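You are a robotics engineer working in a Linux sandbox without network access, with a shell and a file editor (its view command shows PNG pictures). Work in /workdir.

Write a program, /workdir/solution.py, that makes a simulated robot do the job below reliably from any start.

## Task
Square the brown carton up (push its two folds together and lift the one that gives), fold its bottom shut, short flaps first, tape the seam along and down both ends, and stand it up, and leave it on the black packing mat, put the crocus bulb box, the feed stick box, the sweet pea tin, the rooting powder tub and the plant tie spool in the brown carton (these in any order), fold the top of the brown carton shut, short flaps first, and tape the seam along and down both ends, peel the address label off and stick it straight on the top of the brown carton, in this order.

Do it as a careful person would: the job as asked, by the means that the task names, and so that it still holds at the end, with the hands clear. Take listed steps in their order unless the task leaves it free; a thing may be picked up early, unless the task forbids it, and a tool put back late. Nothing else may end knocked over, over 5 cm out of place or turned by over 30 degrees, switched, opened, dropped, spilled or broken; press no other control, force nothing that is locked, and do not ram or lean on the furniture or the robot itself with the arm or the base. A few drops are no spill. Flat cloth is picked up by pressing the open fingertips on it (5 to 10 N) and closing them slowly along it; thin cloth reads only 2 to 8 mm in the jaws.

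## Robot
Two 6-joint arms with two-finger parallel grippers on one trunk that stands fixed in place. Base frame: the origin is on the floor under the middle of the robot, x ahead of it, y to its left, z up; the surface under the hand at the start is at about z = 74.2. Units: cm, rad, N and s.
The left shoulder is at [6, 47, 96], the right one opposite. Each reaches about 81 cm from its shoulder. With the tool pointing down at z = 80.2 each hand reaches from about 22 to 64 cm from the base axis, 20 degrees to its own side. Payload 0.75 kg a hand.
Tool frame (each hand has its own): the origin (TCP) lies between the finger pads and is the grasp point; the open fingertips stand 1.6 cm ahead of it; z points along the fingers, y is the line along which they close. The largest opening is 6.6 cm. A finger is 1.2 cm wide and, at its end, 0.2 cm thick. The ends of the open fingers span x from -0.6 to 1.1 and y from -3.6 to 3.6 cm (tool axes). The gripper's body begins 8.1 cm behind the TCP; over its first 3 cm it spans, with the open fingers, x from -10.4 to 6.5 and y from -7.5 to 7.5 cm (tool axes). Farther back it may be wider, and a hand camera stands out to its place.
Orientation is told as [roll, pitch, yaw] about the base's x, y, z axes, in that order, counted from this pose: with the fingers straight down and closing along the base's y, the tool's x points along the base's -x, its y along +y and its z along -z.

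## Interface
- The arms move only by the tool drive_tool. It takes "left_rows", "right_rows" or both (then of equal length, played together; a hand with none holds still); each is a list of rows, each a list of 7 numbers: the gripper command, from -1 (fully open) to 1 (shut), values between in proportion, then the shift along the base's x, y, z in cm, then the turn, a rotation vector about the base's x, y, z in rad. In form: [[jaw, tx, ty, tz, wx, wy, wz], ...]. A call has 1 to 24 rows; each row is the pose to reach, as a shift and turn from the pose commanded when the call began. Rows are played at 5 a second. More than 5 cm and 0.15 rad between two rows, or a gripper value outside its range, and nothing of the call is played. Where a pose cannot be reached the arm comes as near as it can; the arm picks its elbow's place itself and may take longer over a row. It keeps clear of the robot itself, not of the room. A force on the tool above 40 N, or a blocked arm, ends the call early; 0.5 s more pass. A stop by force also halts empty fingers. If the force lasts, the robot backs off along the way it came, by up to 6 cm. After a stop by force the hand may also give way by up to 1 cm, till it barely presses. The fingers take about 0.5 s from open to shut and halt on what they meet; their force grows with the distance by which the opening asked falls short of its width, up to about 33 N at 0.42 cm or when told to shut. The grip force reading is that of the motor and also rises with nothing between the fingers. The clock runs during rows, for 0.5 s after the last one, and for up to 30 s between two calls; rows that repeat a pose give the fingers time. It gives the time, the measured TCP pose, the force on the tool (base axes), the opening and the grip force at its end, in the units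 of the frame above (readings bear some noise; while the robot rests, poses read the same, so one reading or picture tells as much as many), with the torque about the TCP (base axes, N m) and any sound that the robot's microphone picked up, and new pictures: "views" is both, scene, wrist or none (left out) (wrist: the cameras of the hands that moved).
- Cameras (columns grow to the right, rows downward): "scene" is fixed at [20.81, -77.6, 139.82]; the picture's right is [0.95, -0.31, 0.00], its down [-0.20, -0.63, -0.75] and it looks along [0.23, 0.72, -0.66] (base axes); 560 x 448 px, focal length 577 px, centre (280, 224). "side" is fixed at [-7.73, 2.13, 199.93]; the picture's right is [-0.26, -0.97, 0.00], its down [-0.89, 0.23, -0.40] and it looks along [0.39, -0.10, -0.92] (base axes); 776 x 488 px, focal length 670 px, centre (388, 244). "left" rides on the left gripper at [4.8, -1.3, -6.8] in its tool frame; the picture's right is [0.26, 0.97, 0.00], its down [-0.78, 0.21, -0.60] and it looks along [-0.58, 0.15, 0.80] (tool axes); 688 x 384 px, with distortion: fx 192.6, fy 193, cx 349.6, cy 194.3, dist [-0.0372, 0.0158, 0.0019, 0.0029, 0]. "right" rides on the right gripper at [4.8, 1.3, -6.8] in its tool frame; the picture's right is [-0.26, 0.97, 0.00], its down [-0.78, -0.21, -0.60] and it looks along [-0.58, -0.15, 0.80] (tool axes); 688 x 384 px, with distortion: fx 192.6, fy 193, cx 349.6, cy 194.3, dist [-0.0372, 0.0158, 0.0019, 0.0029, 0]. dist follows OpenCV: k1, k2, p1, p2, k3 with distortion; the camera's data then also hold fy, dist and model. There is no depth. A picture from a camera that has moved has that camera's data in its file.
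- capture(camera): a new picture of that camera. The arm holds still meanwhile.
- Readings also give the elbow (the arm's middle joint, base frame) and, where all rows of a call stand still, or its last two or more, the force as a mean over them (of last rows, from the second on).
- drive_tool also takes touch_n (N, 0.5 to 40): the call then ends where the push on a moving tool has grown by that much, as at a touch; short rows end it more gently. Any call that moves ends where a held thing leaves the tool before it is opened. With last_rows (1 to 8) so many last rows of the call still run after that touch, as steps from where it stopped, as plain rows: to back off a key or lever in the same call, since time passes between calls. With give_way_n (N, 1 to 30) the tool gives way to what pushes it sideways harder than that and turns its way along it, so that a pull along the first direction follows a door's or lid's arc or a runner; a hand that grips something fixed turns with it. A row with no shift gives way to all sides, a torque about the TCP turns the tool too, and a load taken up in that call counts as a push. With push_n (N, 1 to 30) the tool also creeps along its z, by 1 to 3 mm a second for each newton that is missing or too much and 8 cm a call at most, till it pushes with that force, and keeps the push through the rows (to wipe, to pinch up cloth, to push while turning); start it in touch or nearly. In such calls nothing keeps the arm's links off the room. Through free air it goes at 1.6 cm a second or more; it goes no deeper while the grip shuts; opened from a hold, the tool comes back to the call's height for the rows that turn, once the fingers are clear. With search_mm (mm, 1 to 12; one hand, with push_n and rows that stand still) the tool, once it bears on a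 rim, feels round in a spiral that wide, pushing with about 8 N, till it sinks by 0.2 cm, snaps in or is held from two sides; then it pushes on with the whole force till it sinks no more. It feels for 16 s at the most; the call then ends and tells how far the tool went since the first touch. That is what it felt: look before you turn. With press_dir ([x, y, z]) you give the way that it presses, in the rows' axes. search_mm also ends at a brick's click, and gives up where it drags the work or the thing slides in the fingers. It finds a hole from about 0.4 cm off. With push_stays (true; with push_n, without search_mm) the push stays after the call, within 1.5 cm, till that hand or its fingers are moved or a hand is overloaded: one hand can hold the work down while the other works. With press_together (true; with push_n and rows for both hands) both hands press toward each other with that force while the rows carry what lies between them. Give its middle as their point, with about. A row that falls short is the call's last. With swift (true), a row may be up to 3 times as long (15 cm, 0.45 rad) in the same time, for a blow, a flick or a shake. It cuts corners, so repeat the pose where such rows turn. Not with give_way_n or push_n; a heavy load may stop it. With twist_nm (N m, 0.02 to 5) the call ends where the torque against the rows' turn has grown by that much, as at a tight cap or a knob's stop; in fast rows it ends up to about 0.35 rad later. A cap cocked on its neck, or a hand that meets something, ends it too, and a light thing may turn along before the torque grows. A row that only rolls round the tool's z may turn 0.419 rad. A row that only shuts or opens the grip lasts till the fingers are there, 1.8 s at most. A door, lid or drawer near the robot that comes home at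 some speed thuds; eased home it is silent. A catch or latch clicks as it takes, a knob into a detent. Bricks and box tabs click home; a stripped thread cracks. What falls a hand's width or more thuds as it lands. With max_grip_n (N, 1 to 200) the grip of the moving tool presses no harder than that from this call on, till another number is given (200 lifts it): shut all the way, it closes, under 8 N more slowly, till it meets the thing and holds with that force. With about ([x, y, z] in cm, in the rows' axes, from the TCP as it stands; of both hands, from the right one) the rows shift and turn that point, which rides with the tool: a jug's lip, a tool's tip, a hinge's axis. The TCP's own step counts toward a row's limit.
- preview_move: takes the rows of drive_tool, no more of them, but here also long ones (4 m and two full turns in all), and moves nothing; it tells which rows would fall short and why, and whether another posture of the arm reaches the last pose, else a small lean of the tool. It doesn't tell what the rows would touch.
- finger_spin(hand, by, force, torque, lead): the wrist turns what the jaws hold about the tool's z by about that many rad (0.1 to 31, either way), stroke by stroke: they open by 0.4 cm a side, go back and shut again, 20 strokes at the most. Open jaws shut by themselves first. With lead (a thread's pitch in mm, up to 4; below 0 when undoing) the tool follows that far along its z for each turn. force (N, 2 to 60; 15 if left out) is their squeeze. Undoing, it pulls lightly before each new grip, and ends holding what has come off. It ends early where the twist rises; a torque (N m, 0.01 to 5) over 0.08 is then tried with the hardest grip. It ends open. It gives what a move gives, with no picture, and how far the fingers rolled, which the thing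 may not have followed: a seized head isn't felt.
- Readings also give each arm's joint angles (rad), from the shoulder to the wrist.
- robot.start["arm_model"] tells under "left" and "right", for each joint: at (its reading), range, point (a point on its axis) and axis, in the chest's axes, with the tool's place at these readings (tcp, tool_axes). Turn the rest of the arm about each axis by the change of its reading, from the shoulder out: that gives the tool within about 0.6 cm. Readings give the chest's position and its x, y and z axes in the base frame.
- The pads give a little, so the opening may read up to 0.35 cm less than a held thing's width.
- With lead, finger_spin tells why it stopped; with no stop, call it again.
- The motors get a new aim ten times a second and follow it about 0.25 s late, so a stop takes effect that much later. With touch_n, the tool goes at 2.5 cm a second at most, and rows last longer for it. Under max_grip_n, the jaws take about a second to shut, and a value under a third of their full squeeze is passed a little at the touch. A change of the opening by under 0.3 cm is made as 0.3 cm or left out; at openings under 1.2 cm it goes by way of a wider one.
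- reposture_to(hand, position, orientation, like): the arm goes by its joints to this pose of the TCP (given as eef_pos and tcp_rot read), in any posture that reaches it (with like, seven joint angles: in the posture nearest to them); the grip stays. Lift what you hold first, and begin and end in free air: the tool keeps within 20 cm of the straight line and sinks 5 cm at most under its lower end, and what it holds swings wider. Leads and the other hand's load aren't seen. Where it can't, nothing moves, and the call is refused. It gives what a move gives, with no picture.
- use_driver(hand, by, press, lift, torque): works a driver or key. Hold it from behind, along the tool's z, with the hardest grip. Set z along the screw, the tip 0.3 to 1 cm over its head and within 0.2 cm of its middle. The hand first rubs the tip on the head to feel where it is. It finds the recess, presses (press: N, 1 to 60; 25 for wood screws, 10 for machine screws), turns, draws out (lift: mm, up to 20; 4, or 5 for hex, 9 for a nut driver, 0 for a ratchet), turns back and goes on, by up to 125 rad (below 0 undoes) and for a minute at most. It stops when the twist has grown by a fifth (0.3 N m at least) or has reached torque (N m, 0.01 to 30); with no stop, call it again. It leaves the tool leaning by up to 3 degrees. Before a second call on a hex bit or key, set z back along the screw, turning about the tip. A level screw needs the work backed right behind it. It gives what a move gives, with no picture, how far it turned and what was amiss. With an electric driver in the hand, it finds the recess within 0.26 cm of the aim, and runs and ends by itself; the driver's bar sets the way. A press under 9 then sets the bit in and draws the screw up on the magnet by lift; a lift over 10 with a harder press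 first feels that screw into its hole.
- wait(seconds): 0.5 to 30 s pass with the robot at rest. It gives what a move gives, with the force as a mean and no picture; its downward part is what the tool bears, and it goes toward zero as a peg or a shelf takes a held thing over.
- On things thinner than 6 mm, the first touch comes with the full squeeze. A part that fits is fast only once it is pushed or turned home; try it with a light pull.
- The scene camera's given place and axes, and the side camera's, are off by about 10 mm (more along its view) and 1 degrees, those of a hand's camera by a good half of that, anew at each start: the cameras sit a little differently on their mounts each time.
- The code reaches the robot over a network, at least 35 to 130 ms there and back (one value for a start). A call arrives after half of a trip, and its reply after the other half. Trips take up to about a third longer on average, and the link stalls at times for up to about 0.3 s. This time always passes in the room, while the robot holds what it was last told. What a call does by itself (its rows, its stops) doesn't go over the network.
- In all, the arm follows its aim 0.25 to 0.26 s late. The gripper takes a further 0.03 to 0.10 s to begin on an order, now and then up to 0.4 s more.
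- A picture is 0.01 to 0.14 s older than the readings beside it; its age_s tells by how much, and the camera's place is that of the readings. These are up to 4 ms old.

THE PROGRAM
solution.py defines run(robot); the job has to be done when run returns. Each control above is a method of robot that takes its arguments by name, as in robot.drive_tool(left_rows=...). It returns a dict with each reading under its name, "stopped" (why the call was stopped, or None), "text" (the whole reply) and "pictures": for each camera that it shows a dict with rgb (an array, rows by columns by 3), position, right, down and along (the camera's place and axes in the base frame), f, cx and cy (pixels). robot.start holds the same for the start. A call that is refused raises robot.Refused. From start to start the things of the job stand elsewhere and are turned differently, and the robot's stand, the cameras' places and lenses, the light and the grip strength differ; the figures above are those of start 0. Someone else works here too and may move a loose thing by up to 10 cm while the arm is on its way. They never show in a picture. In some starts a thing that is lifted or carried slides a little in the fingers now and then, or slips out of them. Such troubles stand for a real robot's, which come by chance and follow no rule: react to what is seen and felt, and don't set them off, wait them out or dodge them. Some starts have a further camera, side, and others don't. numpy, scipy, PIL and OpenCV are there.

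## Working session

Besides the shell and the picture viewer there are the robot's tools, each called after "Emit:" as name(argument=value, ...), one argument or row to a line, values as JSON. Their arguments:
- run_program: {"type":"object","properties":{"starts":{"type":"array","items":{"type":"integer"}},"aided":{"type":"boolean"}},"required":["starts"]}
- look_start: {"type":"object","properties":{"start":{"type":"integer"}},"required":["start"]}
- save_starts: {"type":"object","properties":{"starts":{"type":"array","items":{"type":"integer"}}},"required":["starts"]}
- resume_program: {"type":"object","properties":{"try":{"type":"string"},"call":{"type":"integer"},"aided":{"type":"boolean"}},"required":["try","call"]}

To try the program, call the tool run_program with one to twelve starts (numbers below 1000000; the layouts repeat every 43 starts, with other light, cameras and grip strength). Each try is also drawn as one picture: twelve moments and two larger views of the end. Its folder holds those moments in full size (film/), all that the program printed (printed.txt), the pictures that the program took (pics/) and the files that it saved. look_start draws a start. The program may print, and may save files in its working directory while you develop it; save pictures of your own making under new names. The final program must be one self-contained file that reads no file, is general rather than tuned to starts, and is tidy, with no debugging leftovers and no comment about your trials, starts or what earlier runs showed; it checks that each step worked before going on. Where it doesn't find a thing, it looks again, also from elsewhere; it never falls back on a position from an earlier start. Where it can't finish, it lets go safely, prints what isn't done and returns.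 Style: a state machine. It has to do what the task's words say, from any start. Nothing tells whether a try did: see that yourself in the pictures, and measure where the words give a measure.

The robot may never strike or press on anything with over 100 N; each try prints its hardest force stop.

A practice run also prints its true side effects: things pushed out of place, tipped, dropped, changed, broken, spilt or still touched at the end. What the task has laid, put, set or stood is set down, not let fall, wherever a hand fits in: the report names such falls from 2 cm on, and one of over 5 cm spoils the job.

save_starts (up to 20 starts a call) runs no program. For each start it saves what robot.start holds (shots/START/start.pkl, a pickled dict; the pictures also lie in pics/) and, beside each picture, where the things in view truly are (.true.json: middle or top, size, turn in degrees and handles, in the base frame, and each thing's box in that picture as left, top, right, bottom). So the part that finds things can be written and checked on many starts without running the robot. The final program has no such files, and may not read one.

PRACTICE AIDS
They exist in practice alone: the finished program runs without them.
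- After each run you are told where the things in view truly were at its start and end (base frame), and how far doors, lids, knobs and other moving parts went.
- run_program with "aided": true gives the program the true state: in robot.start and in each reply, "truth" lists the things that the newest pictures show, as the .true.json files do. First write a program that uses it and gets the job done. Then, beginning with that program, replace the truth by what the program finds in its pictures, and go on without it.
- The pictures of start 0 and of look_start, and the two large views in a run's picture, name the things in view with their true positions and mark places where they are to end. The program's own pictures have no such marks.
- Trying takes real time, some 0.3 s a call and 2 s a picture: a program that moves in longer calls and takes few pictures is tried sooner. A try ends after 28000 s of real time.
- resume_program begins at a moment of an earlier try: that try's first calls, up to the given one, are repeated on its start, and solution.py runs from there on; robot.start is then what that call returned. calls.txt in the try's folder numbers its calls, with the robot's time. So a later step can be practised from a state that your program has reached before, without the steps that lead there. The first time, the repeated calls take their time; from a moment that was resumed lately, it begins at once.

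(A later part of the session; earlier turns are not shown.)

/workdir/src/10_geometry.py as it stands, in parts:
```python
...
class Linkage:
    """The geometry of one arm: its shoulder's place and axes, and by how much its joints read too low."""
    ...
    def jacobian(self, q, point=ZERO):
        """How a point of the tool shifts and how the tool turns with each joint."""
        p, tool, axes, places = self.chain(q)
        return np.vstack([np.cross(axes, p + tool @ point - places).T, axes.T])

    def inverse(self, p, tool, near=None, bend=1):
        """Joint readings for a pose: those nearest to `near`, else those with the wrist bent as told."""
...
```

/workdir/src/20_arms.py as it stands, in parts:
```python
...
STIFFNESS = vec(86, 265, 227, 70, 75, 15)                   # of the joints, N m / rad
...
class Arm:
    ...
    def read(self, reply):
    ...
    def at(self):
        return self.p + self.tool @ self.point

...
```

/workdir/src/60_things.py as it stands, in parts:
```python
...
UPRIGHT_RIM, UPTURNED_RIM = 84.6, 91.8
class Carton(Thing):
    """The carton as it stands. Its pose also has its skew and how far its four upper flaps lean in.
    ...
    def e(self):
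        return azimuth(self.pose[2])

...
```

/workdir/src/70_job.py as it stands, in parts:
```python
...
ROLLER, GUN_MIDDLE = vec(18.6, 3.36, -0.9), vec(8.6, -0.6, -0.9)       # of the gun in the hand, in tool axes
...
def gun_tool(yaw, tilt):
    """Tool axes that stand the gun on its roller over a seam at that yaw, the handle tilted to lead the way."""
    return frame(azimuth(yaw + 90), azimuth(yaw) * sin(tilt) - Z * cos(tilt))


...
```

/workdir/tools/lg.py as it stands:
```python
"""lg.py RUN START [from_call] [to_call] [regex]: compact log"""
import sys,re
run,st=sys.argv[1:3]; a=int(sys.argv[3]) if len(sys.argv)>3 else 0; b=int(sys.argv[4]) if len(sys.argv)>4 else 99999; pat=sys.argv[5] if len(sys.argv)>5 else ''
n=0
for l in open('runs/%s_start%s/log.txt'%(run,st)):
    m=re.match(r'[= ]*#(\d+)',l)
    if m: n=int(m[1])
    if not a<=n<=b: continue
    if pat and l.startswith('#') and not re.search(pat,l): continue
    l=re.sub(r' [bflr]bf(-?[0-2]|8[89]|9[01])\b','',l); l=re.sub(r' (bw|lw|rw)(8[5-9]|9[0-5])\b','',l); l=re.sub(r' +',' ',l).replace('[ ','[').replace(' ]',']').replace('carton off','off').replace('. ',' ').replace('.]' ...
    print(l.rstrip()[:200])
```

```bash
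cd /workdir && ls runs | tail -20; python3 tools/lg.py 111 81 2>/dev/null | tail -40; python3 tools/lg.py 110 81 2>/dev/null | tail -40
```

```text
104_start6
104_start8
105_start0
105_start13
105_start2
105_start22
105_start30
105_start37
105_start47
105_start6
105_start60
105_start76
105_start8
105_start81
106_start81
107_start81
108_start81
109_start81
110_start81
111_start81
== #167 t292 r0 x_a
 #170 heard rip
#171 [12.4 0 1.5] true [11.8 -0.5 0.6 -61.2] F [2 -1 -7] w2.08 off [-0.9 -0.6 1.3]
#173 [8.4 0.1 3] true [8.6 -0.4 2 -24.8] F [6 5 -6] w2.08 off [-0.9 -0.6 1.3]
 #174 heard rrrip
#175 [3 -0.1 2] true [2.5 -0.8 1.5 -5.5] F [3 3 5] w2.08 off [-0.9 -0.6 1.3]
 #178 heard rrrip
#179 [-9.6 0.1 1.8] true [-9 -0.6 1.5 25.7] F [4 -4 4] w2.08 off [-0.9 -0.6 1.3]
== #181 t320 r19 x_b
 #182 heard rip
#183 [-12.3 0.2 1.6] true [-11.6 -0.5 1.5 31.3] F [4 -4 2] w2.08 off [-0.9 -0.6 1.3]
#185 [-11.8 0.1 1.3] true [-11.1 -0.5 1.5 48] F [5 -4 2] w2.08 off [-0.9 -0.6 1.3]
#187 [-11.1 0.1 1] true [-10.4 -0.2 1.6 64.6] F [5 -4 1] w2.08 off [-0.9 -0.6 1.3]
#189 [-10.8 0.3 1] true [-10.3 -0.2 1.5 68.9] F [4 -4 2] w2.08 off [-0.9 -0.6 1.3]
 #190 heard rip
#191 [-10.7 0.4 -0.6] true [-9.4 -0.3 1.6 75.5] F [-1 1 5] w2.24 off [-0.9 -0.6 1.3]
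#193 [-10.7 0.4 -2.5] true [-8.6 -0.3 1.5 82.2] F [-3 2 6] w2.47 off [-0.9 -0.6 1.3]
 #194 heard rip
#195 [-10.7 0.6 -3.4] true [-7.4 -0.3 1.5 78.6] F [-6 4 1] w2.63 off [-0.9 -0.6 1.3]
 #196 heard rip
#197 [-10.5 0.7 -3.4] true [-6.3 -0.3 1.5 73.7] F [-6 4 2] w2.70 off [-0.9 -0.6 1.3]
#199 [-10.3 0.7 -3.6] true [-5.4 -0.4 1.6 71.4] F [-6 3 4] w2.78 off [-0.9 -0.6 1.3]
#201 [-10.3 0.9 -3.7] true [-4.6 -0.4 1.6 68.8] F [-5 5 7] w2.89 off [-0.9 -0.6 1.3]
 #202 heard rrip
#203 [-17.9 -0.1 4.4] true [-19.5 -0.5 2.9 17.8] F [-1 -1 -9] w2.24 off [-0.9 -0.6 1.3]
 #204 heard snap
== #205 t346 r37 x_look
end #208 t353 real 42
== #167 t292 r0 x_new
#170 [14.9 0 -2.7] true [14.3 -0.5 -3.4 -60.2] F [-7 -4 -1] w2.05 off [-0.9 -0.6 1.3]
 #171 heard rip
#172 [12.6 0 -3.1] true [12 -0.7 -4.1 -61] F [10 4 -9] w2.08 off [-0.9 -0.6 1.3]
 #173 heard rip
#174 [12.5 -0.1 1.1] true [11.9 -0.5 0.1 -60.5] F [4 -1 -10] w2.08 off [-0.9 -0.6 1.3]
 #175 heard rip
#176 [11.7 0.1 3.8] true [11.4 -0.2 2.8 -50.4] F [8 6 -7] w2.08 off [-0.9 -0.6 1.3]
#178 [8.5 0.1 3] true [8.7 -0.4 1.9 -24.4] F [5 6 -6] w2.08 off [-0.9 -0.6 1.3]
 #179 heard rrrip
#180 [3 0 1.9] true [2.5 -0.8 1.5 -5.5] F [4 4 6] w2.08 off [-0.9 -0.6 1.3]
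 #183 heard rrrrip
#185 [-9.9 -0.1 1.1] true [-8.7 -0.7 1.6 46.7] F [5 -5 3] w2.11 off [-0.9 -0.6 1.3]
#189 [-13.2 -0.1 -1.1] true [-13 -0.9 -1 64] F [-3 1 0] w2.05 off [-1 -0.4 1.3]
#191 [-12.6 -0.1 -1.3] true [-13.1 -1 -2.3 60.7] F [-4 1 -1] w2.13 off [-1 -0.4 1.3]
#193 [-12.4 -0.1 -4.8] true [-12.9 -1.1 -5.8 61.4] F [-4 1 1] w2.13 off [-1 -0.4 1.3]
#195 [-11.7 -0.1 -5.4] true [-13.1 -1 -7 51.9] F [-8 5 -8] w2.24 off [-1 -0.4 1.3]
#197 [-11.6 -0.2 -5.5] true [-13 -1.2 -6.9 45.6] F [-8 5 -7] w2.21 off [-1 -0.4 1.3]
#199 [-12.1 0 -5.6] true [-13.6 -1.3 -6.9 40.4] F [-10 5 -6] w2.21 off [-1 -0.4 1.3]
 #200 heard snap
#201 [-12.6 0.1 -5.7] true [-14.2 -1.4 -6.9 35.4] F [-11 4 -3] w2.21 off [-1 -0.4 1.3]
#203 [-17.9 0 4.4] true [-19.6 -1 3.7 17.5] F [-1 0 -9] w2.21 off [-1 -0.4 1.3]
== #213 t366 r51 x_look
end #218 t379 real 57
```

```bash
cd /workdir && cat tools/pic.py; ls runs/110_start81 runs/110_start81/pics | head -80; cat runs/110_start81/log.txt | head -5; grep -n "see carton" runs/107_start81/log.txt | tail -2
```

```text
"""pic.py RUN START cam x y z halfsize_cm px cols call...: crops round a point of pictures taken at calls -> tmp/a.png"""
import sys,glob,cv2,numpy as np,json,re
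run,st,cam=sys.argv[1:4]; P=np.array(list(map(float,sys.argv[4:7]))); H=float(sys.argv[7]); px=int(sys.argv[8]); cols=int(sys.argv[9]); calls=list(map(int,sys.argv[10:]))
d='runs/%s_start%s/'%(run,st)
C=[l.split() for l in open(d+'calls.txt') if re.match(r'\d',l)]
caps=[int(c[0]) for c in C if c[3]=='capture']
fs=sorted((int(f.split('/')[-1].split('_')[0]),f) for f in glob.glob(d+'pics/*.png')); fs=[f for k,f in fs if k>0]
m=dict(zip(caps[::-1],fs[::-1])); ims=[]; ks=[]
for c in calls:
    k=min((k for k in m if cam=='any' or cam in m[k].split('/')[-1]),key=lambda k:abs(k-c)); ks.append(k)
    j=json.load(open(m[k][:-3]+'json')); im=cv2.imread(m[k])
    v=P-j['position']; z=v@j['along']; u=int(j['cx']+j['f']*(v@j['right'])/z); w=int(j['cy']+j['f']*(v@j['down'])/z); h=int(j['f']*H/z)
    im=cv2.copyMakeBorder(im,400,400,400,400,0)
    ims.append(cv2.resize(im[w+400-h:w+400+h,u+400-h:u+400+h],(px,px),interpolation=cv2.INTER_CUBIC))
while len(ims)%cols: ims.append(0*ims[0])
print(ks); cv2.imwrite('tmp/a.png',np.vstack([np.hstack(ims[i:i+cols]) for i in range(0,len(ims),cols)]))
runs/110_start81:
calls.txt
ends.png
film
film.png
log.txt
pics
printed.txt
solution.py
states.pkl
times.pkl

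runs/110_start81/pics:
203_scene.json
203_scene.png
205_scene.json
205_scene.png
207_scene.json
207_scene.png
209_scene.json
209_scene.png
211_scene.json
211_scene.png
213_scene.json
213_scene.png
218_scene.json
218_scene.png
222_scene.json
222_scene.png
224_scene.json
224_scene.png
226_scene.json
226_scene.png
228_scene.json
228_scene.png
230_scene.json
230_scene.png
232_scene.json
232_scene.png
234_scene.json
234_scene.png
236_scene.json
236_scene.png
249_right.json
249_right.png
253_left.json
253_left.png
== #167 t292 r0 x_new
#170 [14.9 -0.  -2.7] true [ 14.3  -0.5  -3.4 -60.2] F [-7 -4 -1] w2.05 carton off [-0.9 -0.6  1.3]
  #171 heard rip
#172 [12.6 -0.  -3.1] true [ 12.   -0.7  -4.1 -61. ] F [10  4 -9] w2.08 carton off [-0.9 -0.6  1.3]
  #173 heard rip
5:#155 see carton [ 37.3 -13.7 -42.3  -1.7  90.   90.   90.   90. ] q1.7 moved 2.0 carton off [-0.9 -0.6  1.3]_[41.2 -7.8 86.8] y139 t90 bbf90 bw87 fbf88 lbf91 rbf92 rtf0 rw92
```

```bash
cd /workdir && cat src/60_things.py
```

```text
# ---------------------------------------------------------------------------- the things

CARD = dict(card=1, tape=1, yellow=0)


class Thing:
    """A thing made of parts (palette, faces in its own axes), and the pose (x, y, yaw) it was last seen at."""

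    slack = (8,)                        # degrees of doubt in its angles for each cm in its place

    def __init__(self, name, size, parts, period=180.0, middle=(0, 0), least=0.4):
        self.name, self.size, self.period, self.middle, self.least = name, vec(*size), period, vec(*middle, 0), least
        self.palettes, self.faces = zip(*parts)
        self.pose, self.base, self.least_area = None, TABLE_Z, 0.4 * size[0] * size[1]
        if not period:
            self.slack = (0,)

    @property
    def axes(self):
        return about(Z, self.pose[2])

    @property
    def place(self):
        return vec(*self.pose[:3], self.base)

    @property
    def flat(self):
        return self.size[2] < 2

    @property
    def centre(self):
        return vec(*self.pose[:2], self.base + self.size[2] / 2) + self.axes @ self.middle

    def shapes(self, poses):
        return [posed(faces + self.base * Z, poses) for faces in self.faces]

    def solid(self):
        return Solid(self.centre, self.size, self.axes, round=not self.period)

    def refine(self, views, guess, spread, **options):
        """The pose near the guess that fits best, and how well: above 1 if it is the thing.

        On the carton only the last part counts, which has the thing's own colour.
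        """
        pose, contrasts, areas = fit(views, self.palettes, self.shapes, guess, spread * vec(1, 1, *self.slack), **options)
        marks = contrasts / self.least
        return pose, min(marks[-1] if self.base > MAT_Z else marks.min(), areas.max() / self.least_area)

    def track(self, views, guess=None, spread=1.0, **options):
        """Look for the thing near a guess, by default where it was; True if it is seen there."""
        pose, quality = self.refine(views, self.pose if guess is None else guess, spread, **options)
        if quality > 1:
            self.take(pose)
        return quality > 1

    def take(self, pose):
        self.pose = pose

    def find(self, views, box, taken=()):
        """Look for the thing anywhere in the box (x0, x1, y0, y1), except on the taken solids."""
        if self.faces[0] is None:
            guesses = [self.pose + np.pad(way, (0, len(self.pose) - 2)) for way in product((-7, 0, 7), repeat=2)]
            best = max((self.refine(views, guess, 2, rounds=8) for guess in guesses), key=lambda result: result[1])
            return self.track(views, best[0])
        heights = [self.base + faces[..., 2].max() for faces in self.faces]
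        best = (None, 0.0)
        for place in likely_places(views, self.palettes, heights, min(self.size[:2]), box, taken, 3):
            for yaw in np.arange(0, self.period or 1, 60):
                trial = self.refine(views, (*(place - about(Z, yaw)[:2] @ self.middle), yaw), 2, rounds=8)
                best = max(best, trial, key=lambda result: result[1])
            if best[1] > 1.3:
                break
        return best[1] > 0.5 and self.track(views, (*best[0][:2], wrap(best[0][2], self.period or 1)), 0.6)


def printed_box(name, colour, size):
    faces = block((-size[0] / 2, size[0] / 2), (-size[1] / 2, size[1] / 2), (0, size[2]))
    return Thing(name, size, [({colour: 1, 'pale': 1, 'dark': 0}, faces), ({colour: 1}, faces)], least=0.18)


def goods():
    """What goes into the carton, in the order of packing."""
    return [printed_box('feed stick box', 'yellow', (10, 4.5, 2.4)),
            printed_box('crocus bulb box', 'purple', (9, 5.5, 4)),
            printed_box('sweet pea tin', 'blue', (7.5, 5, 2.2)),
            Thing('rooting powder tub', (4.4, 4.4, 4), [(dict(red=1), drum(2.2, (3.2, 4)))], period=0),
            Thing('plant tie spool', (4.5, 4.5, 4), [(dict(card=1), drum(2.25, (3.7, 4))),
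                                                     (dict(twine=1), drum(2.0, (0.3, 3.7)))], period=0, least=(0.25, 0.08))]


class TapeGun(Thing):
    """The gun as it lies on its side. Its origin is the roller and its handle points along -x."""

    HUB = vec(-10.3, 6.35, 0)

    def __init__(self):
        red = np.concatenate([block((-29.2, -16.3), (2.55, 4.55), (1.5, 4.45)), drum(3.6, (5.3, 5.5), 12) + self.HUB])
        super().__init__('tape gun', (31, 5.6, 5.6), [(dict(red=1), red)], period=360, middle=(-14, 2), least=0.5)
        self.least_area = 35

    def solid(self):
        hub = vec(*self.pose[:2], self.centre[2]) + self.axes @ self.HUB
        return Solids([super().solid(), Solid(hub, (11.2, 11.2, 5.6), round=True)])


def packing_mat():
    mat = Thing('mat', (30, 44, 0.2), [(dict(dark=1, card=0.3), block((-15, 15), (-22, 22), (0, 0.2))[5:])], least=0.2)
    mat.slack = (0.5,)
    return mat


def address_label():
    faces = block((-5.7, 5.7), (-3.8, 3.8), (0, 7.5))[5:]
    return Thing('label', (11.4, 7.6, 7.5), [(dict(pale=1, dark=-0.6), faces)])


def flat_carton():
    """Its x runs from the bottom flaps to the top flaps; its two folds lie at the ends of y."""
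    faces = np.concatenate([block((-12.55, 12.55), (-18.2, 18.2), (0.2, 1.1)), block((-5, 5), (-18.6, 18.6), (0.2, 1.1))])
    return Thing('carton', (25, 37, 1.3), [(CARD, faces)], least=0.5)


class Tube(Thing):
    """The carton on its front wall. Its pose is that wall's, and the angle at which the end walls rise."""

    slack = (3, 6)

    def __init__(self, pose):
        super().__init__('carton', (25, 30, 16), [(CARD, None)], least=0.55)
        self.pose = pose

    def shapes(self, poses):
        rise = 15.35 * (np.outer(sin(poses[:, 3]), Z) - np.outer(cos(poses[:, 3]), Y))
        ring = np.stack([0 * rise + 11.2 * Y, 0 * rise - 11.2 * Y, rise - 11.2 * Y, rise + 11.2 * Y], 1) + (MAT_Z + 0.2) * Z
        ahead = np.roll(ring, 1, 1)
        return [posed(np.stack([ring - 12.55 * X, ring + 12.55 * X, ahead + 12.55 * X, ahead - 12.55 * X], 2), poses)]

    @property
    def back_wall(self):
        return vec(*self.pose[:2], MAT_Z + 0.2) + self.axes @ (15.35 * vec(0, -cos(self.pose[3]), sin(self.pose[3])))

    def solid(self):
        return Solid(at_height((self.back_wall[:2] + self.pose[:2]) / 2, 82), (25, 23 + 15 * abs(cos(self.pose[3])), 16), self.axes)


HALF_LENGTH, HALF_WIDTH, FLAP = 11.35, 7.85, 7.5
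UPRIGHT_RIM, UPTURNED_RIM = 84.6, 91.8


class Carton(Thing):
    """The carton as it stands. Its pose also has its skew and how far its four upper flaps lean in.

    Its own axes are e along the seam, n across it, and z; the flaps are those at +e, -e, +n and -n.
    """

    def __init__(self, rim, pose):
        super().__init__('carton', (2 * HALF_LENGTH, 2 * HALF_WIDTH, rim - TABLE_Z), [(CARD, None)], least=0.5)
        self.rim, self.pose, self.flaps_seen = rim, vec(*pose), None

    def take(self, pose):
        """Outlines tell the flaps' angles only roughly, so these are kept apart."""
        self.pose[:4], self.flaps_seen = pose[:4], pose[4:]

    @property
    def e(self):
        return azimuth(self.pose[2])

    @property
    def n(self):
        return azimuth(self.pose[2] + 90)

    @property
    def flaps(self):
        return self.pose[4:]

    @property
    def slack(self):
        return (3, 3, *np.where(self.flaps == 90, 0, 10))

    def at(self, s=0.0, n=0.0, up=0.0):
        """A point told from the middle of the rim."""
        return vec(*self.pose[:2], self.rim + up) + s * self.e + n * self.n

    def shapes(self, poses):
        body = block((-HALF_LENGTH, HALF_LENGTH), (-HALF_WIDTH, HALF_WIDTH), (MAT_Z + 0.1, self.rim))
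        faces = list(np.repeat(body[:4 if self.rim == UPTURNED_RIM else 5, None], len(poses), 1))
        for angle, out, far, half, up in zip(poses[:, 4:].T, (X, -X, Y, -Y), (11.25, 11.25, 7.75, 7.75),
                                             (7.15, 7.15, 10.65, 10.65), (0, 0, 0.35, 0.35)):
            ends = out * far + (self.rim + up) * Z + np.outer([1, -1, -1, 1], np.cross(Z, out)) * half
            faces.append(ends + (np.outer(cos(angle), Z) - np.outer(sin(angle), out))[:, None] * vec(0, 0, FLAP, FLAP)[:, None])
        faces = np.stack(faces, 1)
        faces[..., 0] += faces[..., 1] * sin(poses[:, 3, None, None])
        return [posed(faces, poses)]

    def solid(self):
        flaps = [Solid(face.mean(0), (norm(face[1] - face[0]), 1.5, FLAP), frame(face[2] - face[1], face[1] - face[0]))
                 for face in self.shapes(self.pose[None])[0][0, -4:]]
        return Solids([super().solid()] + flaps)
```

```bash
cd /workdir && python3 tools/pic.py 110 81 scene 32 -9 96 17 400 4 179 184 188 190 192 194 198 200
```

```text
[180, 185, 189, 191, 193, 195, 199, 201]
```

View /workdir/tmp/a.png

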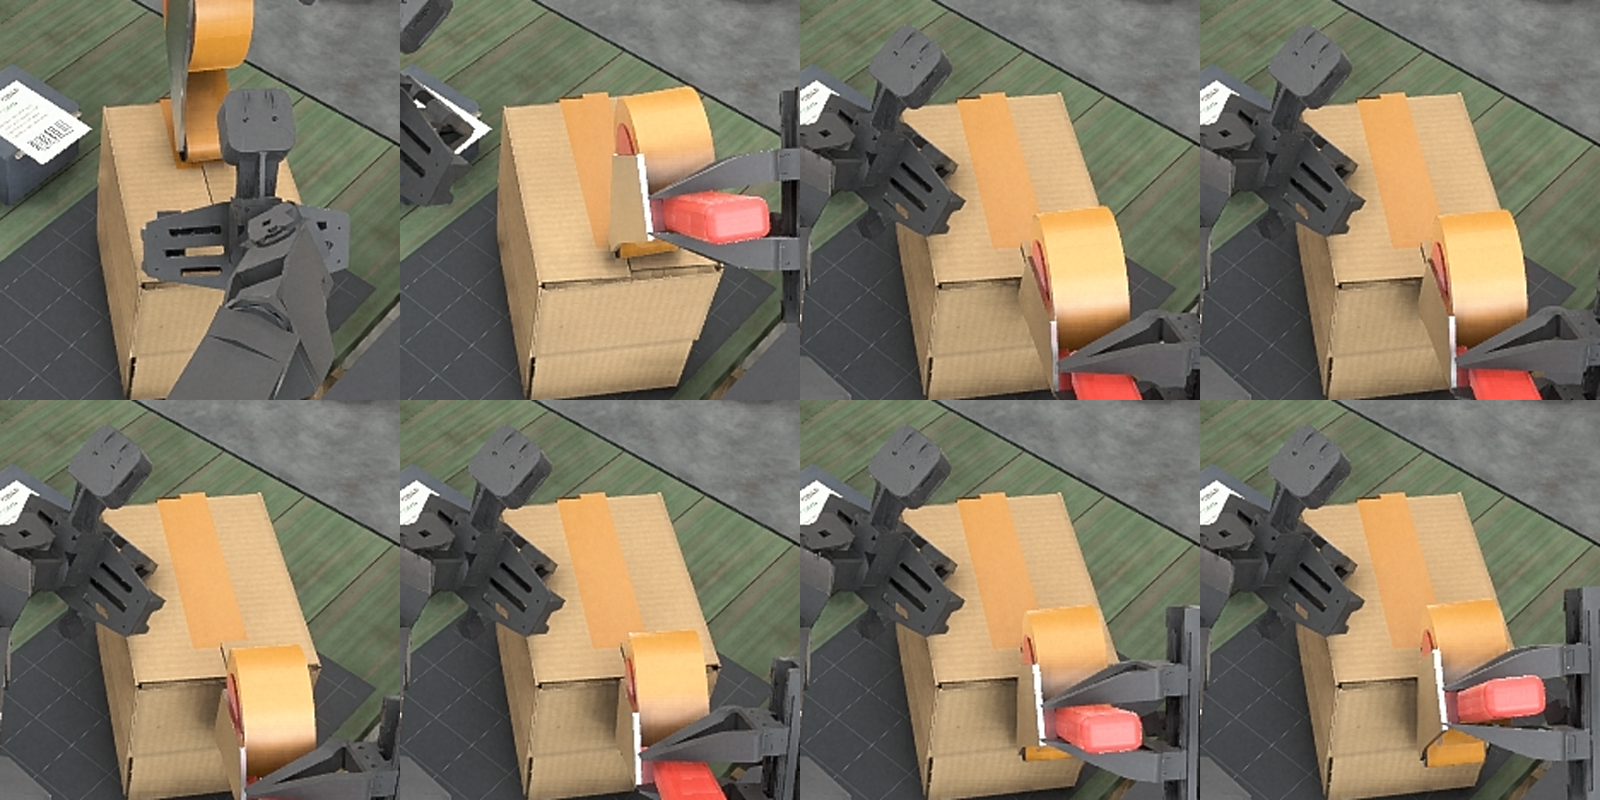

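```bash
cd /workdir && cat > tmp/x2.py <<'E'
STEPS=[(-12.3,1.4,30,0,6),(-13.4,1.0,36,0,5),(-14,0.2,50,0,2),(-13.8,-0.6,63),(-12.6,-0.6,63,5,1),(-12.6,-2.5,63,5),(-12.6,-4.6,63,5),(-12.5,-5.2,56,4),(-12.5,-5.4,49,4),(-12.5,-5.8,44,4),(-12.5,-6.2,39,4)]
E
./mk -r 111_start81 x_b ARMS=r tmp/x1.py tmp/x2.py
```

```text
111_start81 181; 
```

Emit:
resume_program(
  try="111_start81",
  call=181,
  aided=true,
)

```text
start 81: the program ran to its end; ended at 354 s after 29 calls; force stops 0; side effects: sw gun is still touched; picture: runs/112_start81/film.png
truly, at the start (base frame, cm): brown carton middle [38.5, 0.5, 74.4], turned -90.0 degrees; black packing mat top [38.5, -7.0, 74.2], turned 90.0 degrees; crocus bulb box middle [42.2, 19.1, 76.1], turned 167.0 degrees; brown carton inside top [34.0, 0.5, 82.0], turned -90.0 degrees; feed stick box middle [40.1, 32.0, 75.2], turned 94.0 degrees; sweet pea tin middle [56.8, 1.0, 75.2], turned -118.0 degrees; rooting powder tub middle [51.4, 30.5, 76.0], turned -148.0 degrees; plant tie spool middle [54.8, 9.7, 76.2], turned -179.0 degrees; address label middle [61.5, -17.0, 81.5], turned -90.0 degrees; hanging planter middle [57.0, 41.0, 121.1], turned 90.0 degrees; brown carton back bottom flap middle [29.6, -14.5, 75.3], turned to 0.0 degrees (shut 90.0, open 0.0); brown carton back wall middle [38.5, -14.5, 75.3], turned to 178.0 degrees (shut 90.0, open 0.0); brown carton left wall middle [38.5, 4.0, 75.0], turned to 2.0 degrees (shut 90.0, open 0.0); brown carton left top flap middle [47.0, 4.0, 75.0], turned to 0.0 degrees (shut 90.0, open 0.0); brown carton front bottom flap middle [29.6, 0.5, 74.4], turned to 0.0 degrees (shut 90.0, open 0.0); brown carton left bottom flap middle [30.0, 4.0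, 75.0], turned to 0.0 degrees (shut 90.0, open 0.0)
truly, at the end (base frame, cm): brown carton middle [41.2, -7.8, 86.8], turned 139.0 degrees; crocus bulb box middle [42.3, 19.3, 76.1], turned 166.0 degrees; brown carton inside top [36.2, -13.6, 91.3], turned 139.0 degrees; feed stick box middle [40.1, 32.0, 75.2], turned 94.0 degrees; sweet pea tin middle [29.6, 27.4, 75.1], turned -39.0 degrees; rooting powder tub middle [51.4, 30.5, 76.0], turned -148.0 degrees; plant tie spool middle [54.8, 9.7, 76.2], turned -179.0 degrees; address label middle [61.5, -17.0, 81.5], turned -90.0 degrees; red tape gun middle [48.0, -24.5, 117.4], turned 59.0 degrees; brown carton right wall middle [27.9, -6.5, 86.8], turned to 92.4 degrees (shut 90.0, open 0.0); brown carton right bottom flap middle [30.9, -8.9, 91.4], turned to 92.4 degrees (shut 90.0, open 0.0); brown carton right top flap middle [28.0, -6.5, 78.4], turned to -0.0 degrees (shut 90.0, open 0.0); brown carton front bottom flap middle [38.7, -10.7, 91.9], turned to 90.3 degrees (shut 90.0, open 0.0); brown carton back bottom flap middle [34.1, -16.9, 91.9], turned to 90.1 degrees (shut 90.0, open 0.0); brown carton back wall middle [31.6, -19.8, 86.8], turned to 87.6 degrees (shut 90.0, open 0.0); brown carton front top flap middle [41.1, -7.9, 78.0], turned to 2.1 degrees (shut 90.0, open 0.0)
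truly, parts that move: brown carton back bottom flap turns from 90 (shut) to 0 (open) degrees: 0 at the start, 0 to 90.4 on the way, 90.1 at the end; brown carton back wall turns from 90 (shut) to 0 (open) degrees: 178 at the start, 87.6 to 178 on the way, 87.6 at the end; brown carton left wall turns from 90 (shut) to 0 (open) degrees: 2 at the start, 2 to 92.4 on the way, 92.4 at the end; brown carton left top flap turns from 90 (shut) to 0 (open) degrees: 0 at the start, 0 to 0 on the way, 0 at the end; brown carton front bottom flap turns from 90 (shut) to 0 (open) degrees: 0 at the start, 0 to 90.3 on the way, 90.3 at the end; brown carton left bottom flap turns from 90 (shut) to 0 (open) degrees: 0 at the start, 0 to 91.8 on the way, 91.6 at the end; brown carton right bottom flap turns from 90 (shut) to 0 (open) degrees: 92.5 at the start, 92.4 to 92.5 on the way, 92.4 at the end; brown carton right wall turns from 90 (shut) to 0 (open) degrees: 92.4 at the start, 92.4 to 92.4 on the way, 92.4 at the end
09:11:21 end #210 t354 real 26
```

```bash
cd /workdir && python3 tools/lg.py 112 81
```

```text
== #181 t320 r0 x_b
 #182 heard rip
#183 [-12.4 0.2 1.6] true [-11.6 -0.6 1.5 31.7] F [4 -3 4] w2.08 off [-0.9 -0.6 1.3]
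#185 [-14 -0.6 -0.2] true [-13.7 -0.8 -0.4 34.8] F [5 -5 -4] w2.05 off [-0.9 -0.6 1.3]
#187 [-14.4 -0.3 -0.4] true [-14 -0.7 -0.4 49.5] F [6 -5 -3] w2.05 off [-0.9 -0.6 1.3]
#189 [-13.9 -0.1 -0.7] true [-13.5 -0.6 -0.6 63.2] F [5 -5 -2] w2.05 off [-0.9 -0.6 1.3]
 #190 heard rip
#191 [-12 -0.2 -1.2] true [-13.2 -0.9 -3.1 57.6] F [-9 6 -8] w2.21 off [-0.9 -0.6 1.3]
#193 [-11.7 -0.1 -2.2] true [-13.1 -1.2 -4.2 57.3] F [-4 0 0] w2.21 off [-0.9 -0.6 1.3]
#195 [-11.5 0 -4.2] true [-13 -1.3 -6.2 57.7] F [-4 0 0] w2.24 off [-0.9 -0.6 1.3]
#197 [-11.3 -0.1 -5.4] true [-13 -1.4 -7.3 51.3] F [-7 5 -9] w2.24 off [-0.9 -0.6 1.3]
#199 [-11.3 -0.1 -5.4] true [-13.3 -1.4 -7.1 44.5] F [-7 5 -8] w2.24 off [-0.9 -0.6 1.3]
#201 [-11.8 0 -5.6] true [-13.9 -1.6 -7.1 39.8] F [-9 5 -6] w2.24 off [-0.9 -0.6 1.3]
#203 [-12.3 0 -5.7] true [-14.7 -1.8 -7.1 34.3] F [-11 6 -4] w2.24 off [-0.9 -0.6 1.3]
 #204 heard snap
#205 [-17.9 0 4.4] true [-19.3 -0.6 3.6 18.3] F [-1 0 -9] w2.13 off [-0.9 -0.6 1.3]
== #207 t347 r21 x_look
end #210 t354 real 26
```

View /workdir/runs/112_start81/ends.png

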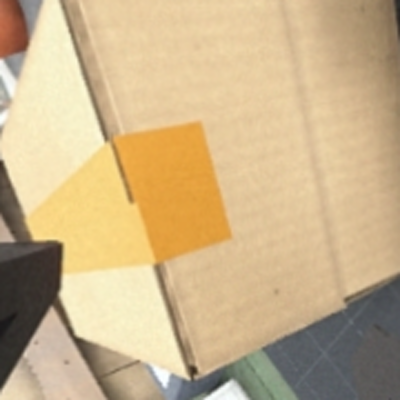

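```bash
cd /workdir && cat > tmp/x2.py <<'E'
STEPS=[(-12.3,1.4,30,0,6),(-13.4,1.0,36,0,5),(-13.9,0.2,63),(-12.6,0,63,5,0),(-12.6,-2.5,63,5),(-12.6,-5,63,5),(-12.6,-7.6,63,5),(-12.5,-8.2,56,4),(-12.5,-8.4,49,4),(-12.5,-8.8,44,4),(-12.5,-9.2,39,4),(-12.5,-9.2,34,4),(-15.5,-9.2,34)]
E
./mk -r 111_start81 x_b ARMS=r tmp/x1.py tmp/x2.py
```

```text
111_start81 181; 
```

Emit:
resume_program(
  try="111_start81",
  call=181,
  aided=true,
)

```text
start 81: the program ran to its end; ended at 357 s after 33 calls; force stops 0; side effects: sw gun is still touched; picture: runs/113_start81/film.png
truly, at the start (base frame, cm): brown carton middle [38.5, 0.5, 74.4], turned -90.0 degrees; black packing mat top [38.5, -7.0, 74.2], turned 90.0 degrees; crocus bulb box middle [42.2, 19.1, 76.1], turned 167.0 degrees; brown carton inside top [34.0, 0.5, 82.0], turned -90.0 degrees; feed stick box middle [40.1, 32.0, 75.2], turned 94.0 degrees; sweet pea tin middle [56.8, 1.0, 75.2], turned -118.0 degrees; rooting powder tub middle [51.4, 30.5, 76.0], turned -148.0 degrees; plant tie spool middle [54.8, 9.7, 76.2], turned -179.0 degrees; address label middle [61.5, -17.0, 81.5], turned -90.0 degrees; hanging planter middle [57.0, 41.0, 121.1], turned 90.0 degrees; brown carton back bottom flap middle [29.6, -14.5, 75.3], turned to 0.0 degrees (shut 90.0, open 0.0); brown carton back wall middle [38.5, -14.5, 75.3], turned to 178.0 degrees (shut 90.0, open 0.0); brown carton left wall middle [38.5, 4.0, 75.0], turned to 2.0 degrees (shut 90.0, open 0.0); brown carton left top flap middle [47.0, 4.0, 75.0], turned to 0.0 degrees (shut 90.0, open 0.0); brown carton front bottom flap middle [29.6, 0.5, 74.4], turned to 0.0 degrees (shut 90.0, open 0.0); brown carton left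 bottom flap middle [30.0, 4.0, 75.0], turned to 0.0 degrees (shut 90.0, open 0.0)
truly, at the end (base frame, cm): brown carton middle [42.2, -8.7, 86.8], turned 141.0 degrees; crocus bulb box middle [42.3, 19.3, 76.1], turned 166.0 degrees; brown carton inside top [37.4, -14.7, 91.3], turned 141.0 degrees; feed stick box middle [40.1, 32.0, 75.2], turned 94.0 degrees; sweet pea tin middle [29.6, 27.4, 75.1], turned -39.0 degrees; rooting powder tub middle [51.4, 30.5, 76.0], turned -148.0 degrees; plant tie spool middle [54.8, 9.7, 76.2], turned -179.0 degrees; address label middle [61.5, -17.0, 81.5], turned -90.0 degrees; red tape gun middle [48.0, -24.3, 117.3], turned 49.0 degrees; brown carton right wall middle [28.9, -7.9, 86.8], turned to 92.4 degrees (shut 90.0, open 0.0); brown carton right bottom flap middle [32.0, -10.1, 91.4], turned to 92.4 degrees (shut 90.0, open 0.0); brown carton right top flap middle [28.9, -7.9, 78.4], turned to -0.0 degrees (shut 90.0, open 0.0); brown carton front bottom flap middle [39.8, -11.6, 91.9], turned to 90.3 degrees (shut 90.0, open 0.0); brown carton back bottom flap middle [35.5, -18.1, 91.9], turned to 90.0 degrees (shut 90.0, open 0.0); brown carton back wall middle [33.1, -21.1, 86.8], turned to 87.6 degrees (shut 90.0, open 0.0); brown carton front top flap middle [42.1, -8.8, 78.0], turned to 1.7 degrees (shut 90.0, open 0.0)
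truly, parts that move: brown carton back bottom flap turns from 90 (shut) to 0 (open) degrees: 0 at the start, 0 to 90.2 on the way, 90 at the end; brown carton back wall turns from 90 (shut) to 0 (open) degrees: 178 at the start, 87.6 to 178 on the way, 87.6 at the end; brown carton left wall turns from 90 (shut) to 0 (open) degrees: 2 at the start, 2 to 92.4 on the way, 92.4 at the end; brown carton left top flap turns from 90 (shut) to 0 (open) degrees: 0 at the start, 0 to 0 on the way, 0 at the end; brown carton front bottom flap turns from 90 (shut) to 0 (open) degrees: 0 at the start, 0 to 90.3 on the way, 90.3 at the end; brown carton left bottom flap turns from 90 (shut) to 0 (open) degrees: 0 at the start, 0 to 91.6 on the way, 91.6 at the end; brown carton right bottom flap turns from 90 (shut) to 0 (open) degrees: 92.5 at the start, 92.4 to 92.5 on the way, 92.4 at the end; brown carton right wall turns from 90 (shut) to 0 (open) degrees: 92.4 at the start, 92.4 to 92.4 on the way, 92.4 at the end
09:12:56 end #214 t357 real 34
```

```bash
cd /workdir && python3 tools/lg.py 113 81
```

```text
== #181 t320 r0 x_b
 #182 heard rip
#183 [-12.3 0.2 1.6] true [-11.6 -0.5 1.5 31.3] F [4 -4 4] w2.08 off [-0.9 -0.6 1.3]
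#185 [-14 -0.5 -0.2] true [-13.6 -0.7 -0.4 34.9] F [6 -5 -4] w2.05 off [-0.9 -0.6 1.3]
#187 [-14.1 -0.2 -0.1] true [-13.8 -0.6 0 62.6] F [6 -5 -3] w2.05 off [-0.9 -0.6 1.3]
 #188 heard rip
#189 [-12 -0.2 -0.4] true [-13 -0.8 -2.2 58.7] F [-10 5 -7] w2.21 off [-0.9 -0.6 1.3]
#191 [-11.7 -0.2 -2.1] true [-13.1 -1.2 -4.1 57.8] F [-4 1 -1] w2.21 off [-0.9 -0.6 1.3]
#193 [-11.5 0 -4.6] true [-13 -1.5 -6.6 57.7] F [-4 1 0] w2.24 off [-0.9 -0.6 1.3]
#195 [-11.5 0 -7.2] true [-13 -1.3 -9.3 57.7] F [-4 -1 0] w2.24 off [-0.9 -0.6 1.3]
#197 [-11.2 -0.1 -8.4] true [-13 -1.5 -10.2 51.8] F [-8 4 -9] w2.24 off [-0.9 -0.6 1.3]
#199 [-12.3 -0.1 -8.3] true [-14.2 -1.8 -9.9 44.5] F [-10 4 -8] w2.24 off [-0.9 -0.6 1.3]
#201 [-12.9 0 -8.3] true [-15 -2 -9.8 39.8] F [-12 4 -6] w2.24 off [-0.9 -0.6 1.3]
#203 [-13.7 0.1 -8.3] true [-15.7 -2.1 -9.6 35.3] F [-15 4 -3] w2.21 off [-0.9 -0.6 1.3]
#205 [-12.9 0.2 -8.4] true [-14.5 -2 -9.2 32.5] F [-12 2 -3] w2.16 off [0.7 -0.5 3.3]
 #206 heard snap
#207 [-15.7 0 -9.2] true [-17.4 -1.8 -9.9 28.9] F [6 -5 -1] w2.16 off [0.7 -0.5 3.3]
#209 [-17.9 -0.1 4.5] true [-19.7 -1.7 4 18.5] F [-2 0 -9] w2.16 off [0.7 -0.5 3.3]
== #211 t349 r29 x_look
end #214 t357 real 34
```

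View /workdir/runs/113_start81/ends.png

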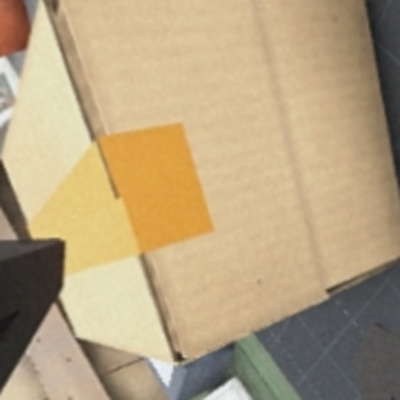

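```bash
cd /workdir && cat src/10_geometry.py | sed -n 70,169p; cat tools/gunmap.py
```

```text
def rotation(rotvec):
    return cv2.Rodrigues(np.asarray(rotvec, float))[0]


def rotvec_of(matrix):
    return Rotation.from_matrix(matrix).as_rotvec()


def about(axis, angle):
    return rotation(unit(axis) * np.radians(angle))


def frame(z, x):
    """Axes whose z is given and whose x is as near to the given one as it can be."""
    z = unit(z)
    x = unit(x - z * (x @ z))
    return np.column_stack([x, np.cross(z, x), z])


def leaning(side, angle, camera):
    """Tool axes with the fingers down, the hand leaning to `side` and its camera toward `camera`."""
    return frame(-Z * cos(angle) - side * sin(angle), camera)


def between(a, b, share):
    """The pose that lies by that share on the way from pose a to pose b."""
    return a[0] + (b[0] - a[0]) * share, rotation(rotvec_of(b[1] @ a[1].T) * share) @ a[1]


# ---------------------------------------------------------------------------- kinematics

SIGN = {'left': -1.0, 'right': 1.0}
UPPER_ARM, FOREARM, HAND = vec(5.955, 0, 30), 30.0, 19.98
JOINT_RANGE = np.array([[-3.054, 3.054], [-1.815, 1.222], [0.035, 3.107],
                        [-3.054, 3.054], [-1.833, 2.199], [-3.054, 3.054]])
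TIP = vec(0, 0, 1.6)                    # between the fingertips, in tool axes
FULL_WIDTH = 6.6


class Linkage:
    """The geometry of one arm: its shoulder's place and axes, and by how much its joints read too low."""

    def __init__(self, side):
        self.sign = SIGN[side]
        self.shoulder, self.axes, self.offset = vec(6, -47 * self.sign, 96), np.eye(3), np.zeros(6)

    def chain(self, q):
        """The TCP, the tool's axes, and each joint's axis and place, at the joint readings q."""
        s, q = self.sign, q + self.offset
        base = self.axes @ rotation(Z * s * q[0])
        upper = base @ rotation(Y * q[1])
        fore = upper @ rotation(Y * q[2])
        twisted = fore @ rotation(Z * s * q[3])
        tool = twisted @ rotation(Y * q[4]) @ rotation(Z * s * q[5])
        elbow = self.shoulder + upper @ UPPER_ARM
        wrist = elbow + fore[:, 2] * FOREARM
        axes = np.array([s * base[:, 2], base[:, 1], base[:, 1], s * fore[:, 2], twisted[:, 1], s * tool[:, 2]])
        places = np.array([self.shoulder, self.shoulder, elbow, wrist, wrist, wrist])
        return wrist + tool[:, 2] * HAND, tool, axes, places

    def forward(self, q):
        return self.chain(q)[:2]

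    def jacobian(self, q, point=ZERO):
        """How a point of the tool shifts and how the tool turns with each joint."""
        p, tool, axes, places = self.chain(q)
        return np.vstack([np.cross(axes, p + tool @ point - places).T, axes.T])

    def inverse(self, p, tool, near=None, bend=1):
        """Joint readings for a pose: those nearest to `near`, else those with the wrist bent as told."""
        s, upper, knee = self.sign, norm(UPPER_ARM), np.arctan2(UPPER_ARM[0], UPPER_ARM[2])
        wrist = (p - tool[:, 2] * HAND - self.shoulder) @ self.axes
        opening = (wrist @ wrist - upper ** 2 - FOREARM ** 2) / (2 * upper * FOREARM)
        if abs(opening) > 1:
            return None
        elbow = np.arccos(opening)
        swing = np.arctan2(wrist[1], wrist[0])
        lift = (np.arctan2(np.hypot(wrist[0], wrist[1]), wrist[2])
                - np.arctan2(FOREARM * np.sin(elbow), upper + FOREARM * np.cos(elbow)))
        m = (self.axes @ rotation(Z * swing) @ rotation(Y * (lift + elbow))).T @ tool
        first = vec(s * swing, lift - knee, elbow + knee, s * np.arctan2(m[1, 2], m[0, 2]),
                    np.arccos(np.clip(m[2, 2], -1, 1)), s * np.arctan2(m[2, 1], -m[2, 0]))
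        second = first * [1, 1, 1, 1, -1, 1] + [0, 0, 0, np.pi, 0, np.pi]
        both = [wrap(q - self.offset, 2 * np.pi) for q in (first, second)]
        if near is None:
            return both[0 if bend > 0 else 1]
        return min((near + wrap(q - near, 2 * np.pi) for q in both), key=lambda q: np.abs(q - near).sum())

    def posture(self, p, tool, bend, spare=0.05):
        """Joint readings for a pose that keep away from limits and from a stretched elbow or wrist."""
        q = self.inverse(p, tool, bend=bend)
        return q if margin(q) > spare and q[2] > 0.35 + 4 * spare and q[4] * bend > 0.05 + 3 * spare else None


def margin(q):
    """How far the joints are from the ends of their ranges."""
    return -1.0 if q is None else min((q - JOINT_RANGE[:, 0]).min(), (JOINT_RANGE[:, 1] - q).min())


import sys
_a=sys.argv[1:]; sys.argv=['x','99999']
src=open('/workdir/tools/dry3.py').read(); exec(src[:src.index('for st in [int(a)')])
st,rim=int(_a[0]),float(_a[1])
LAY=layout(st); LAY['tape gun']=GUNS[st]; link=Fake(st); job=link.job=Job(link); job.eyes.mounts.pop('side'); state='survey'; job.survey(); job.park(job.left,job.right); link.start=None
for g in job.goods: del job.robot.room[g.name]
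R=job.robot; r=job.right; del R.room['carton'],R.room['tape gun']; r.carried=GUN_BALLS
def cl(c,s,up,tilt,skip=('table',)):
    tool=gun_tool(c.pose[2],tilt); q=r.true.posture(c.at(s,0,up)-tool@ROLLER,tool,-1,spare=0.012)
    if q is None: return -99,None
    return R.planner(r,2.1,skip=skip).clearance([q])[0,:-1].min(),q
for yaw in [float(a) for a in _a[2].split(',')]:
    print('yaw',yaw,'y from -22 to 0: start clearance at -60 / greatest far tilt')
    for x in (33,35,37,39,41):
        row=''
        for y in range(-22,1,3):
            c=Carton(rim,(x,y,yaw,0,90,90,90,90))
            a=min(cl(c,13.5,-3.5,-60)[0],cl(c,13,2,-40)[0])
            far=max([t for t in range(50,82,2) if min(cl(c,-12.5,-4.5,t)[0],cl(c,-13.3,0,t)[0])>0.5] or [0])
            row+=' %3.0f/%2d'%(a,far)
        print(x,row,flush=True)
```

```bash
cd /workdir && cat > tmp/k1.py <<'E'
import glob
exec(''.join(open(f).read() for f in sorted(glob.glob('src/*.py'))))
np.set_printoptions(suppress=True,precision=2,linewidth=200)
L=Linkage('right')
for x,y,yaw in ((37.3,-13.7,-42),(37,-14,-65),(37,-14,-80),(42,-14,-45),(42,-14,-65)):
    c=Carton(UPTURNED_RIM,(x,y,yaw,0,90,90,90,90))
    print(x,y,yaw)
    for s,up,tilt in ((13,-3,-61),(13,-3,-75),(0,1.5,0),(-12.6,-3,55),(-12.6,-3,65),(-12.6,-3,75),(-12.6,-3,85),(-12.6,-3,95)):
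        tool=gun_tool(yaw,tilt); p=c.at(s,0,up)-tool@ROLLER; q=L.inverse(p,tool,bend=-1)
        J=L.jacobian(q,ROLLER)[:3]/100 if q is not None else None
        C=J@np.diag(1/STIFFNESS)@J.T*100 if q is not None else None
        print('  ',s,tilt,p,q,'k_e %.1f'%(1/(c.e@C@c.e)) if q is not None else '')
E
python3 tmp/k1.py; grep -n "STAND" src/*.py | head -3
```

```text
37.3 -13.7 -42
   13 -61 [ 60.86 -33.71  94.88] [-0.04  0.6   1.83 -1.01 -1.14  1.66] k_e 3.1
   13 -75 [ 61.56 -34.33  90.37] [-0.05  0.73  1.78 -0.99 -1.19  1.83] k_e 3.3
   0 0 [ 40.4  -15.28 111.9 ] [ 0.68 -0.17  2.25 -0.32 -0.53  0.28] k_e 2.1
   -12.6 55 [ 18.65   4.31 102.22] [ 1.59  0.3   2.02  0.94 -1.01 -1.59] k_e 2.4
   -12.6 65 [17.07  5.73 99.71] [ 1.63  0.4   1.98  0.95 -1.06 -1.74] k_e 2.7
   -12.6 75 [15.83  6.84 96.86] [ 1.66  0.5   1.93  0.96 -1.11 -1.87] k_e 2.9
   -12.6 85 [14.99  7.6  93.77] [ 1.68  0.59  1.89  0.96 -1.15 -2.  ] k_e 3.2
   -12.6 95 [14.55  7.99 90.53] [ 1.69  0.69  1.86  0.94 -1.19 -2.13] k_e 3.3
37 -14 -65
   13 -61 [ 50.87 -41.62  94.88] [-0.11  0.33  2.42 -0.59 -1.23  1.28] k_e 3.6
   13 -75 [ 51.27 -42.47  90.37] [-0.14  0.51  2.38 -0.6  -1.35  1.45] k_e 3.7
   0 0 [ 39.24 -16.66 111.9 ] [ 0.97 -0.18  2.26  0.87 -0.72 -0.73] k_e 2.1
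   -12.6 55 [ 26.87   9.86 102.22] [ 1.51  0.62  1.46  1.31 -1.15 -1.96] k_e 2.6
   -12.6 65 [25.97 11.79 99.71] [ 1.53  0.72  1.37  1.32 -1.16 -2.14] k_e 2.9
   -12.6 75 [25.27 13.29 96.86] [ 1.55  0.82  1.28  1.33 -1.18 -2.3 ] k_e 3.2
   -12.6 85 [24.78 14.33 93.77] [ 1.56  0.91  1.21  1.32 -1.19 -2.45] k_e 3.6
   -12.6 95 [24.54 14.86 90.53] [ 1.56  1.    1.16  1.31 -1.21 -2.59] k_e 3.7
37 -14 -80
   13 -61 [ 43.25 -44.27  94.88] [-0.04  0.19  2.75 -0.22 -1.38  1.11] k_e 4.5
   13 -75 [ 43.41 -45.2   90.37] [-0.09  0.45  2.71 -0.27 -1.59  1.3 ] k_e 4.8
   0 0 [ 38.47 -17.15 111.9 ] [ 1.12 -0.1   2.17  1.23 -1.03 -0.97] k_e 2.2
   -12.6 55 [ 33.39  11.67 102.22] [ 1.43  0.88  0.97  1.48 -1.27 -2.24] k_e 3.0
   -12.6 65 [33.02 13.77 99.71] [ 1.44  1.01  0.8   1.5  -1.28 -2.46] k_e 3.4
   -12.6 75 [32.73 15.4  96.86] [ 1.45  1.16  0.6   1.51 -1.28 -2.68] k_e 4.0
   -12.6 85 [32.53 16.52 93.77] [ 1.46  1.35  0.31  1.54 -1.28 -2.96] k_e 4.5
   -12.6 95 [32.43 17.1  90.53] None 
42 -14 -45
   13 -61 [ 64.48 -35.21  94.88] [-0.05  0.66  1.69 -1.01 -1.08  1.71] k_e 2.8
   13 -75 [ 65.15 -35.87  90.37] [-0.07  0.79  1.64 -0.99 -1.12  1.89] k_e 3.0
   0 0 [ 45.01 -15.74 111.9 ] [ 0.6  -0.07  2.14 -0.37 -0.53  0.32] k_e 1.9
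   -12.6 55 [ 24.32   4.96 102.22] [ 1.46  0.34  1.96  0.88 -0.95 -1.57] k_e 2.3
   -12.6 65 [22.81  6.46 99.71] [ 1.5   0.43  1.91  0.89 -1.   -1.72] k_e 2.5
   -12.6 75 [21.64  7.64 96.86] [ 1.53  0.53  1.87  0.9  -1.05 -1.87] k_e 2.7
   -12.6 85 [20.83  8.44 93.77] [ 1.55  0.62  1.83  0.9  -1.1  -2.  ] k_e 2.9
   -12.6 95 [20.42  8.86 90.53] [ 1.56  0.71  1.8   0.88 -1.14 -2.13] k_e 3.0
42 -14 -65
   13 -61 [ 55.87 -41.62  94.88] [-0.1   0.41  2.23 -0.59 -1.14  1.34] k_e 3.1
   13 -75 [ 56.27 -42.47  90.37] [-0.12  0.56  2.19 -0.59 -1.25  1.52] k_e 3.2
   0 0 [ 44.24 -16.66 111.9 ] [ 0.83 -0.08  2.16  0.71 -0.63 -0.6 ] k_e 2.0
   -12.6 55 [ 31.87   9.86 102.22] [ 1.41  0.64  1.43  1.26 -1.06 -1.95] k_e 2.3
   -12.6 65 [30.97 11.79 99.71] [ 1.44  0.74  1.34  1.27 -1.08 -2.12] k_e 2.6
   -12.6 75 [30.27 13.29 96.86] [ 1.45  0.83  1.26  1.27 -1.1  -2.29] k_e 2.8
   -12.6 85 [29.78 14.33 93.77] [ 1.46  0.92  1.19  1.27 -1.11 -2.44] k_e 3.1
   -12.6 95 [29.54 14.86 90.53] [ 1.47  1.01  1.14  1.26 -1.13 -2.58] k_e 3.2
src/40_cameras.py:4:STAND = Solid((0, 0, 76), (41, 120, 12))
src/40_cameras.py:56:        self.cover(hidden, STAND.corners())
src/70_job.py:44:    return dict(table=Solid((60, 0, TABLE_Z - 10), (200, 300, 20.2)), stand=STAND, pole=Solid((-8, 0, 120), (10, 10, 90)),
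```

```bash
cd /workdir && cat > tmp/x2.py <<'E'
STEPS=[(-12.3,1.4,30,0,6),(-13.4,1.0,36,0,5),(-13.9,0.2,69),(-12.6,0,69,3,0),(-12.6,-2.5,69,3),(-12.6,-4.5,69,3),(-12.6,-4.6,69,5),(-12.6,-6.5,69,5),(-12.6,-6.6,69,8),(-12.6,-8.5,69,8),(-12.5,-8.8,54,4),(-12.5,-9.2,39,4),(-15.5,-9.2,34)]
E
./mk -r 111_start81 x_b ARMS=r tmp/x1.py tmp/x2.py
```

```text
111_start81 181; 
```

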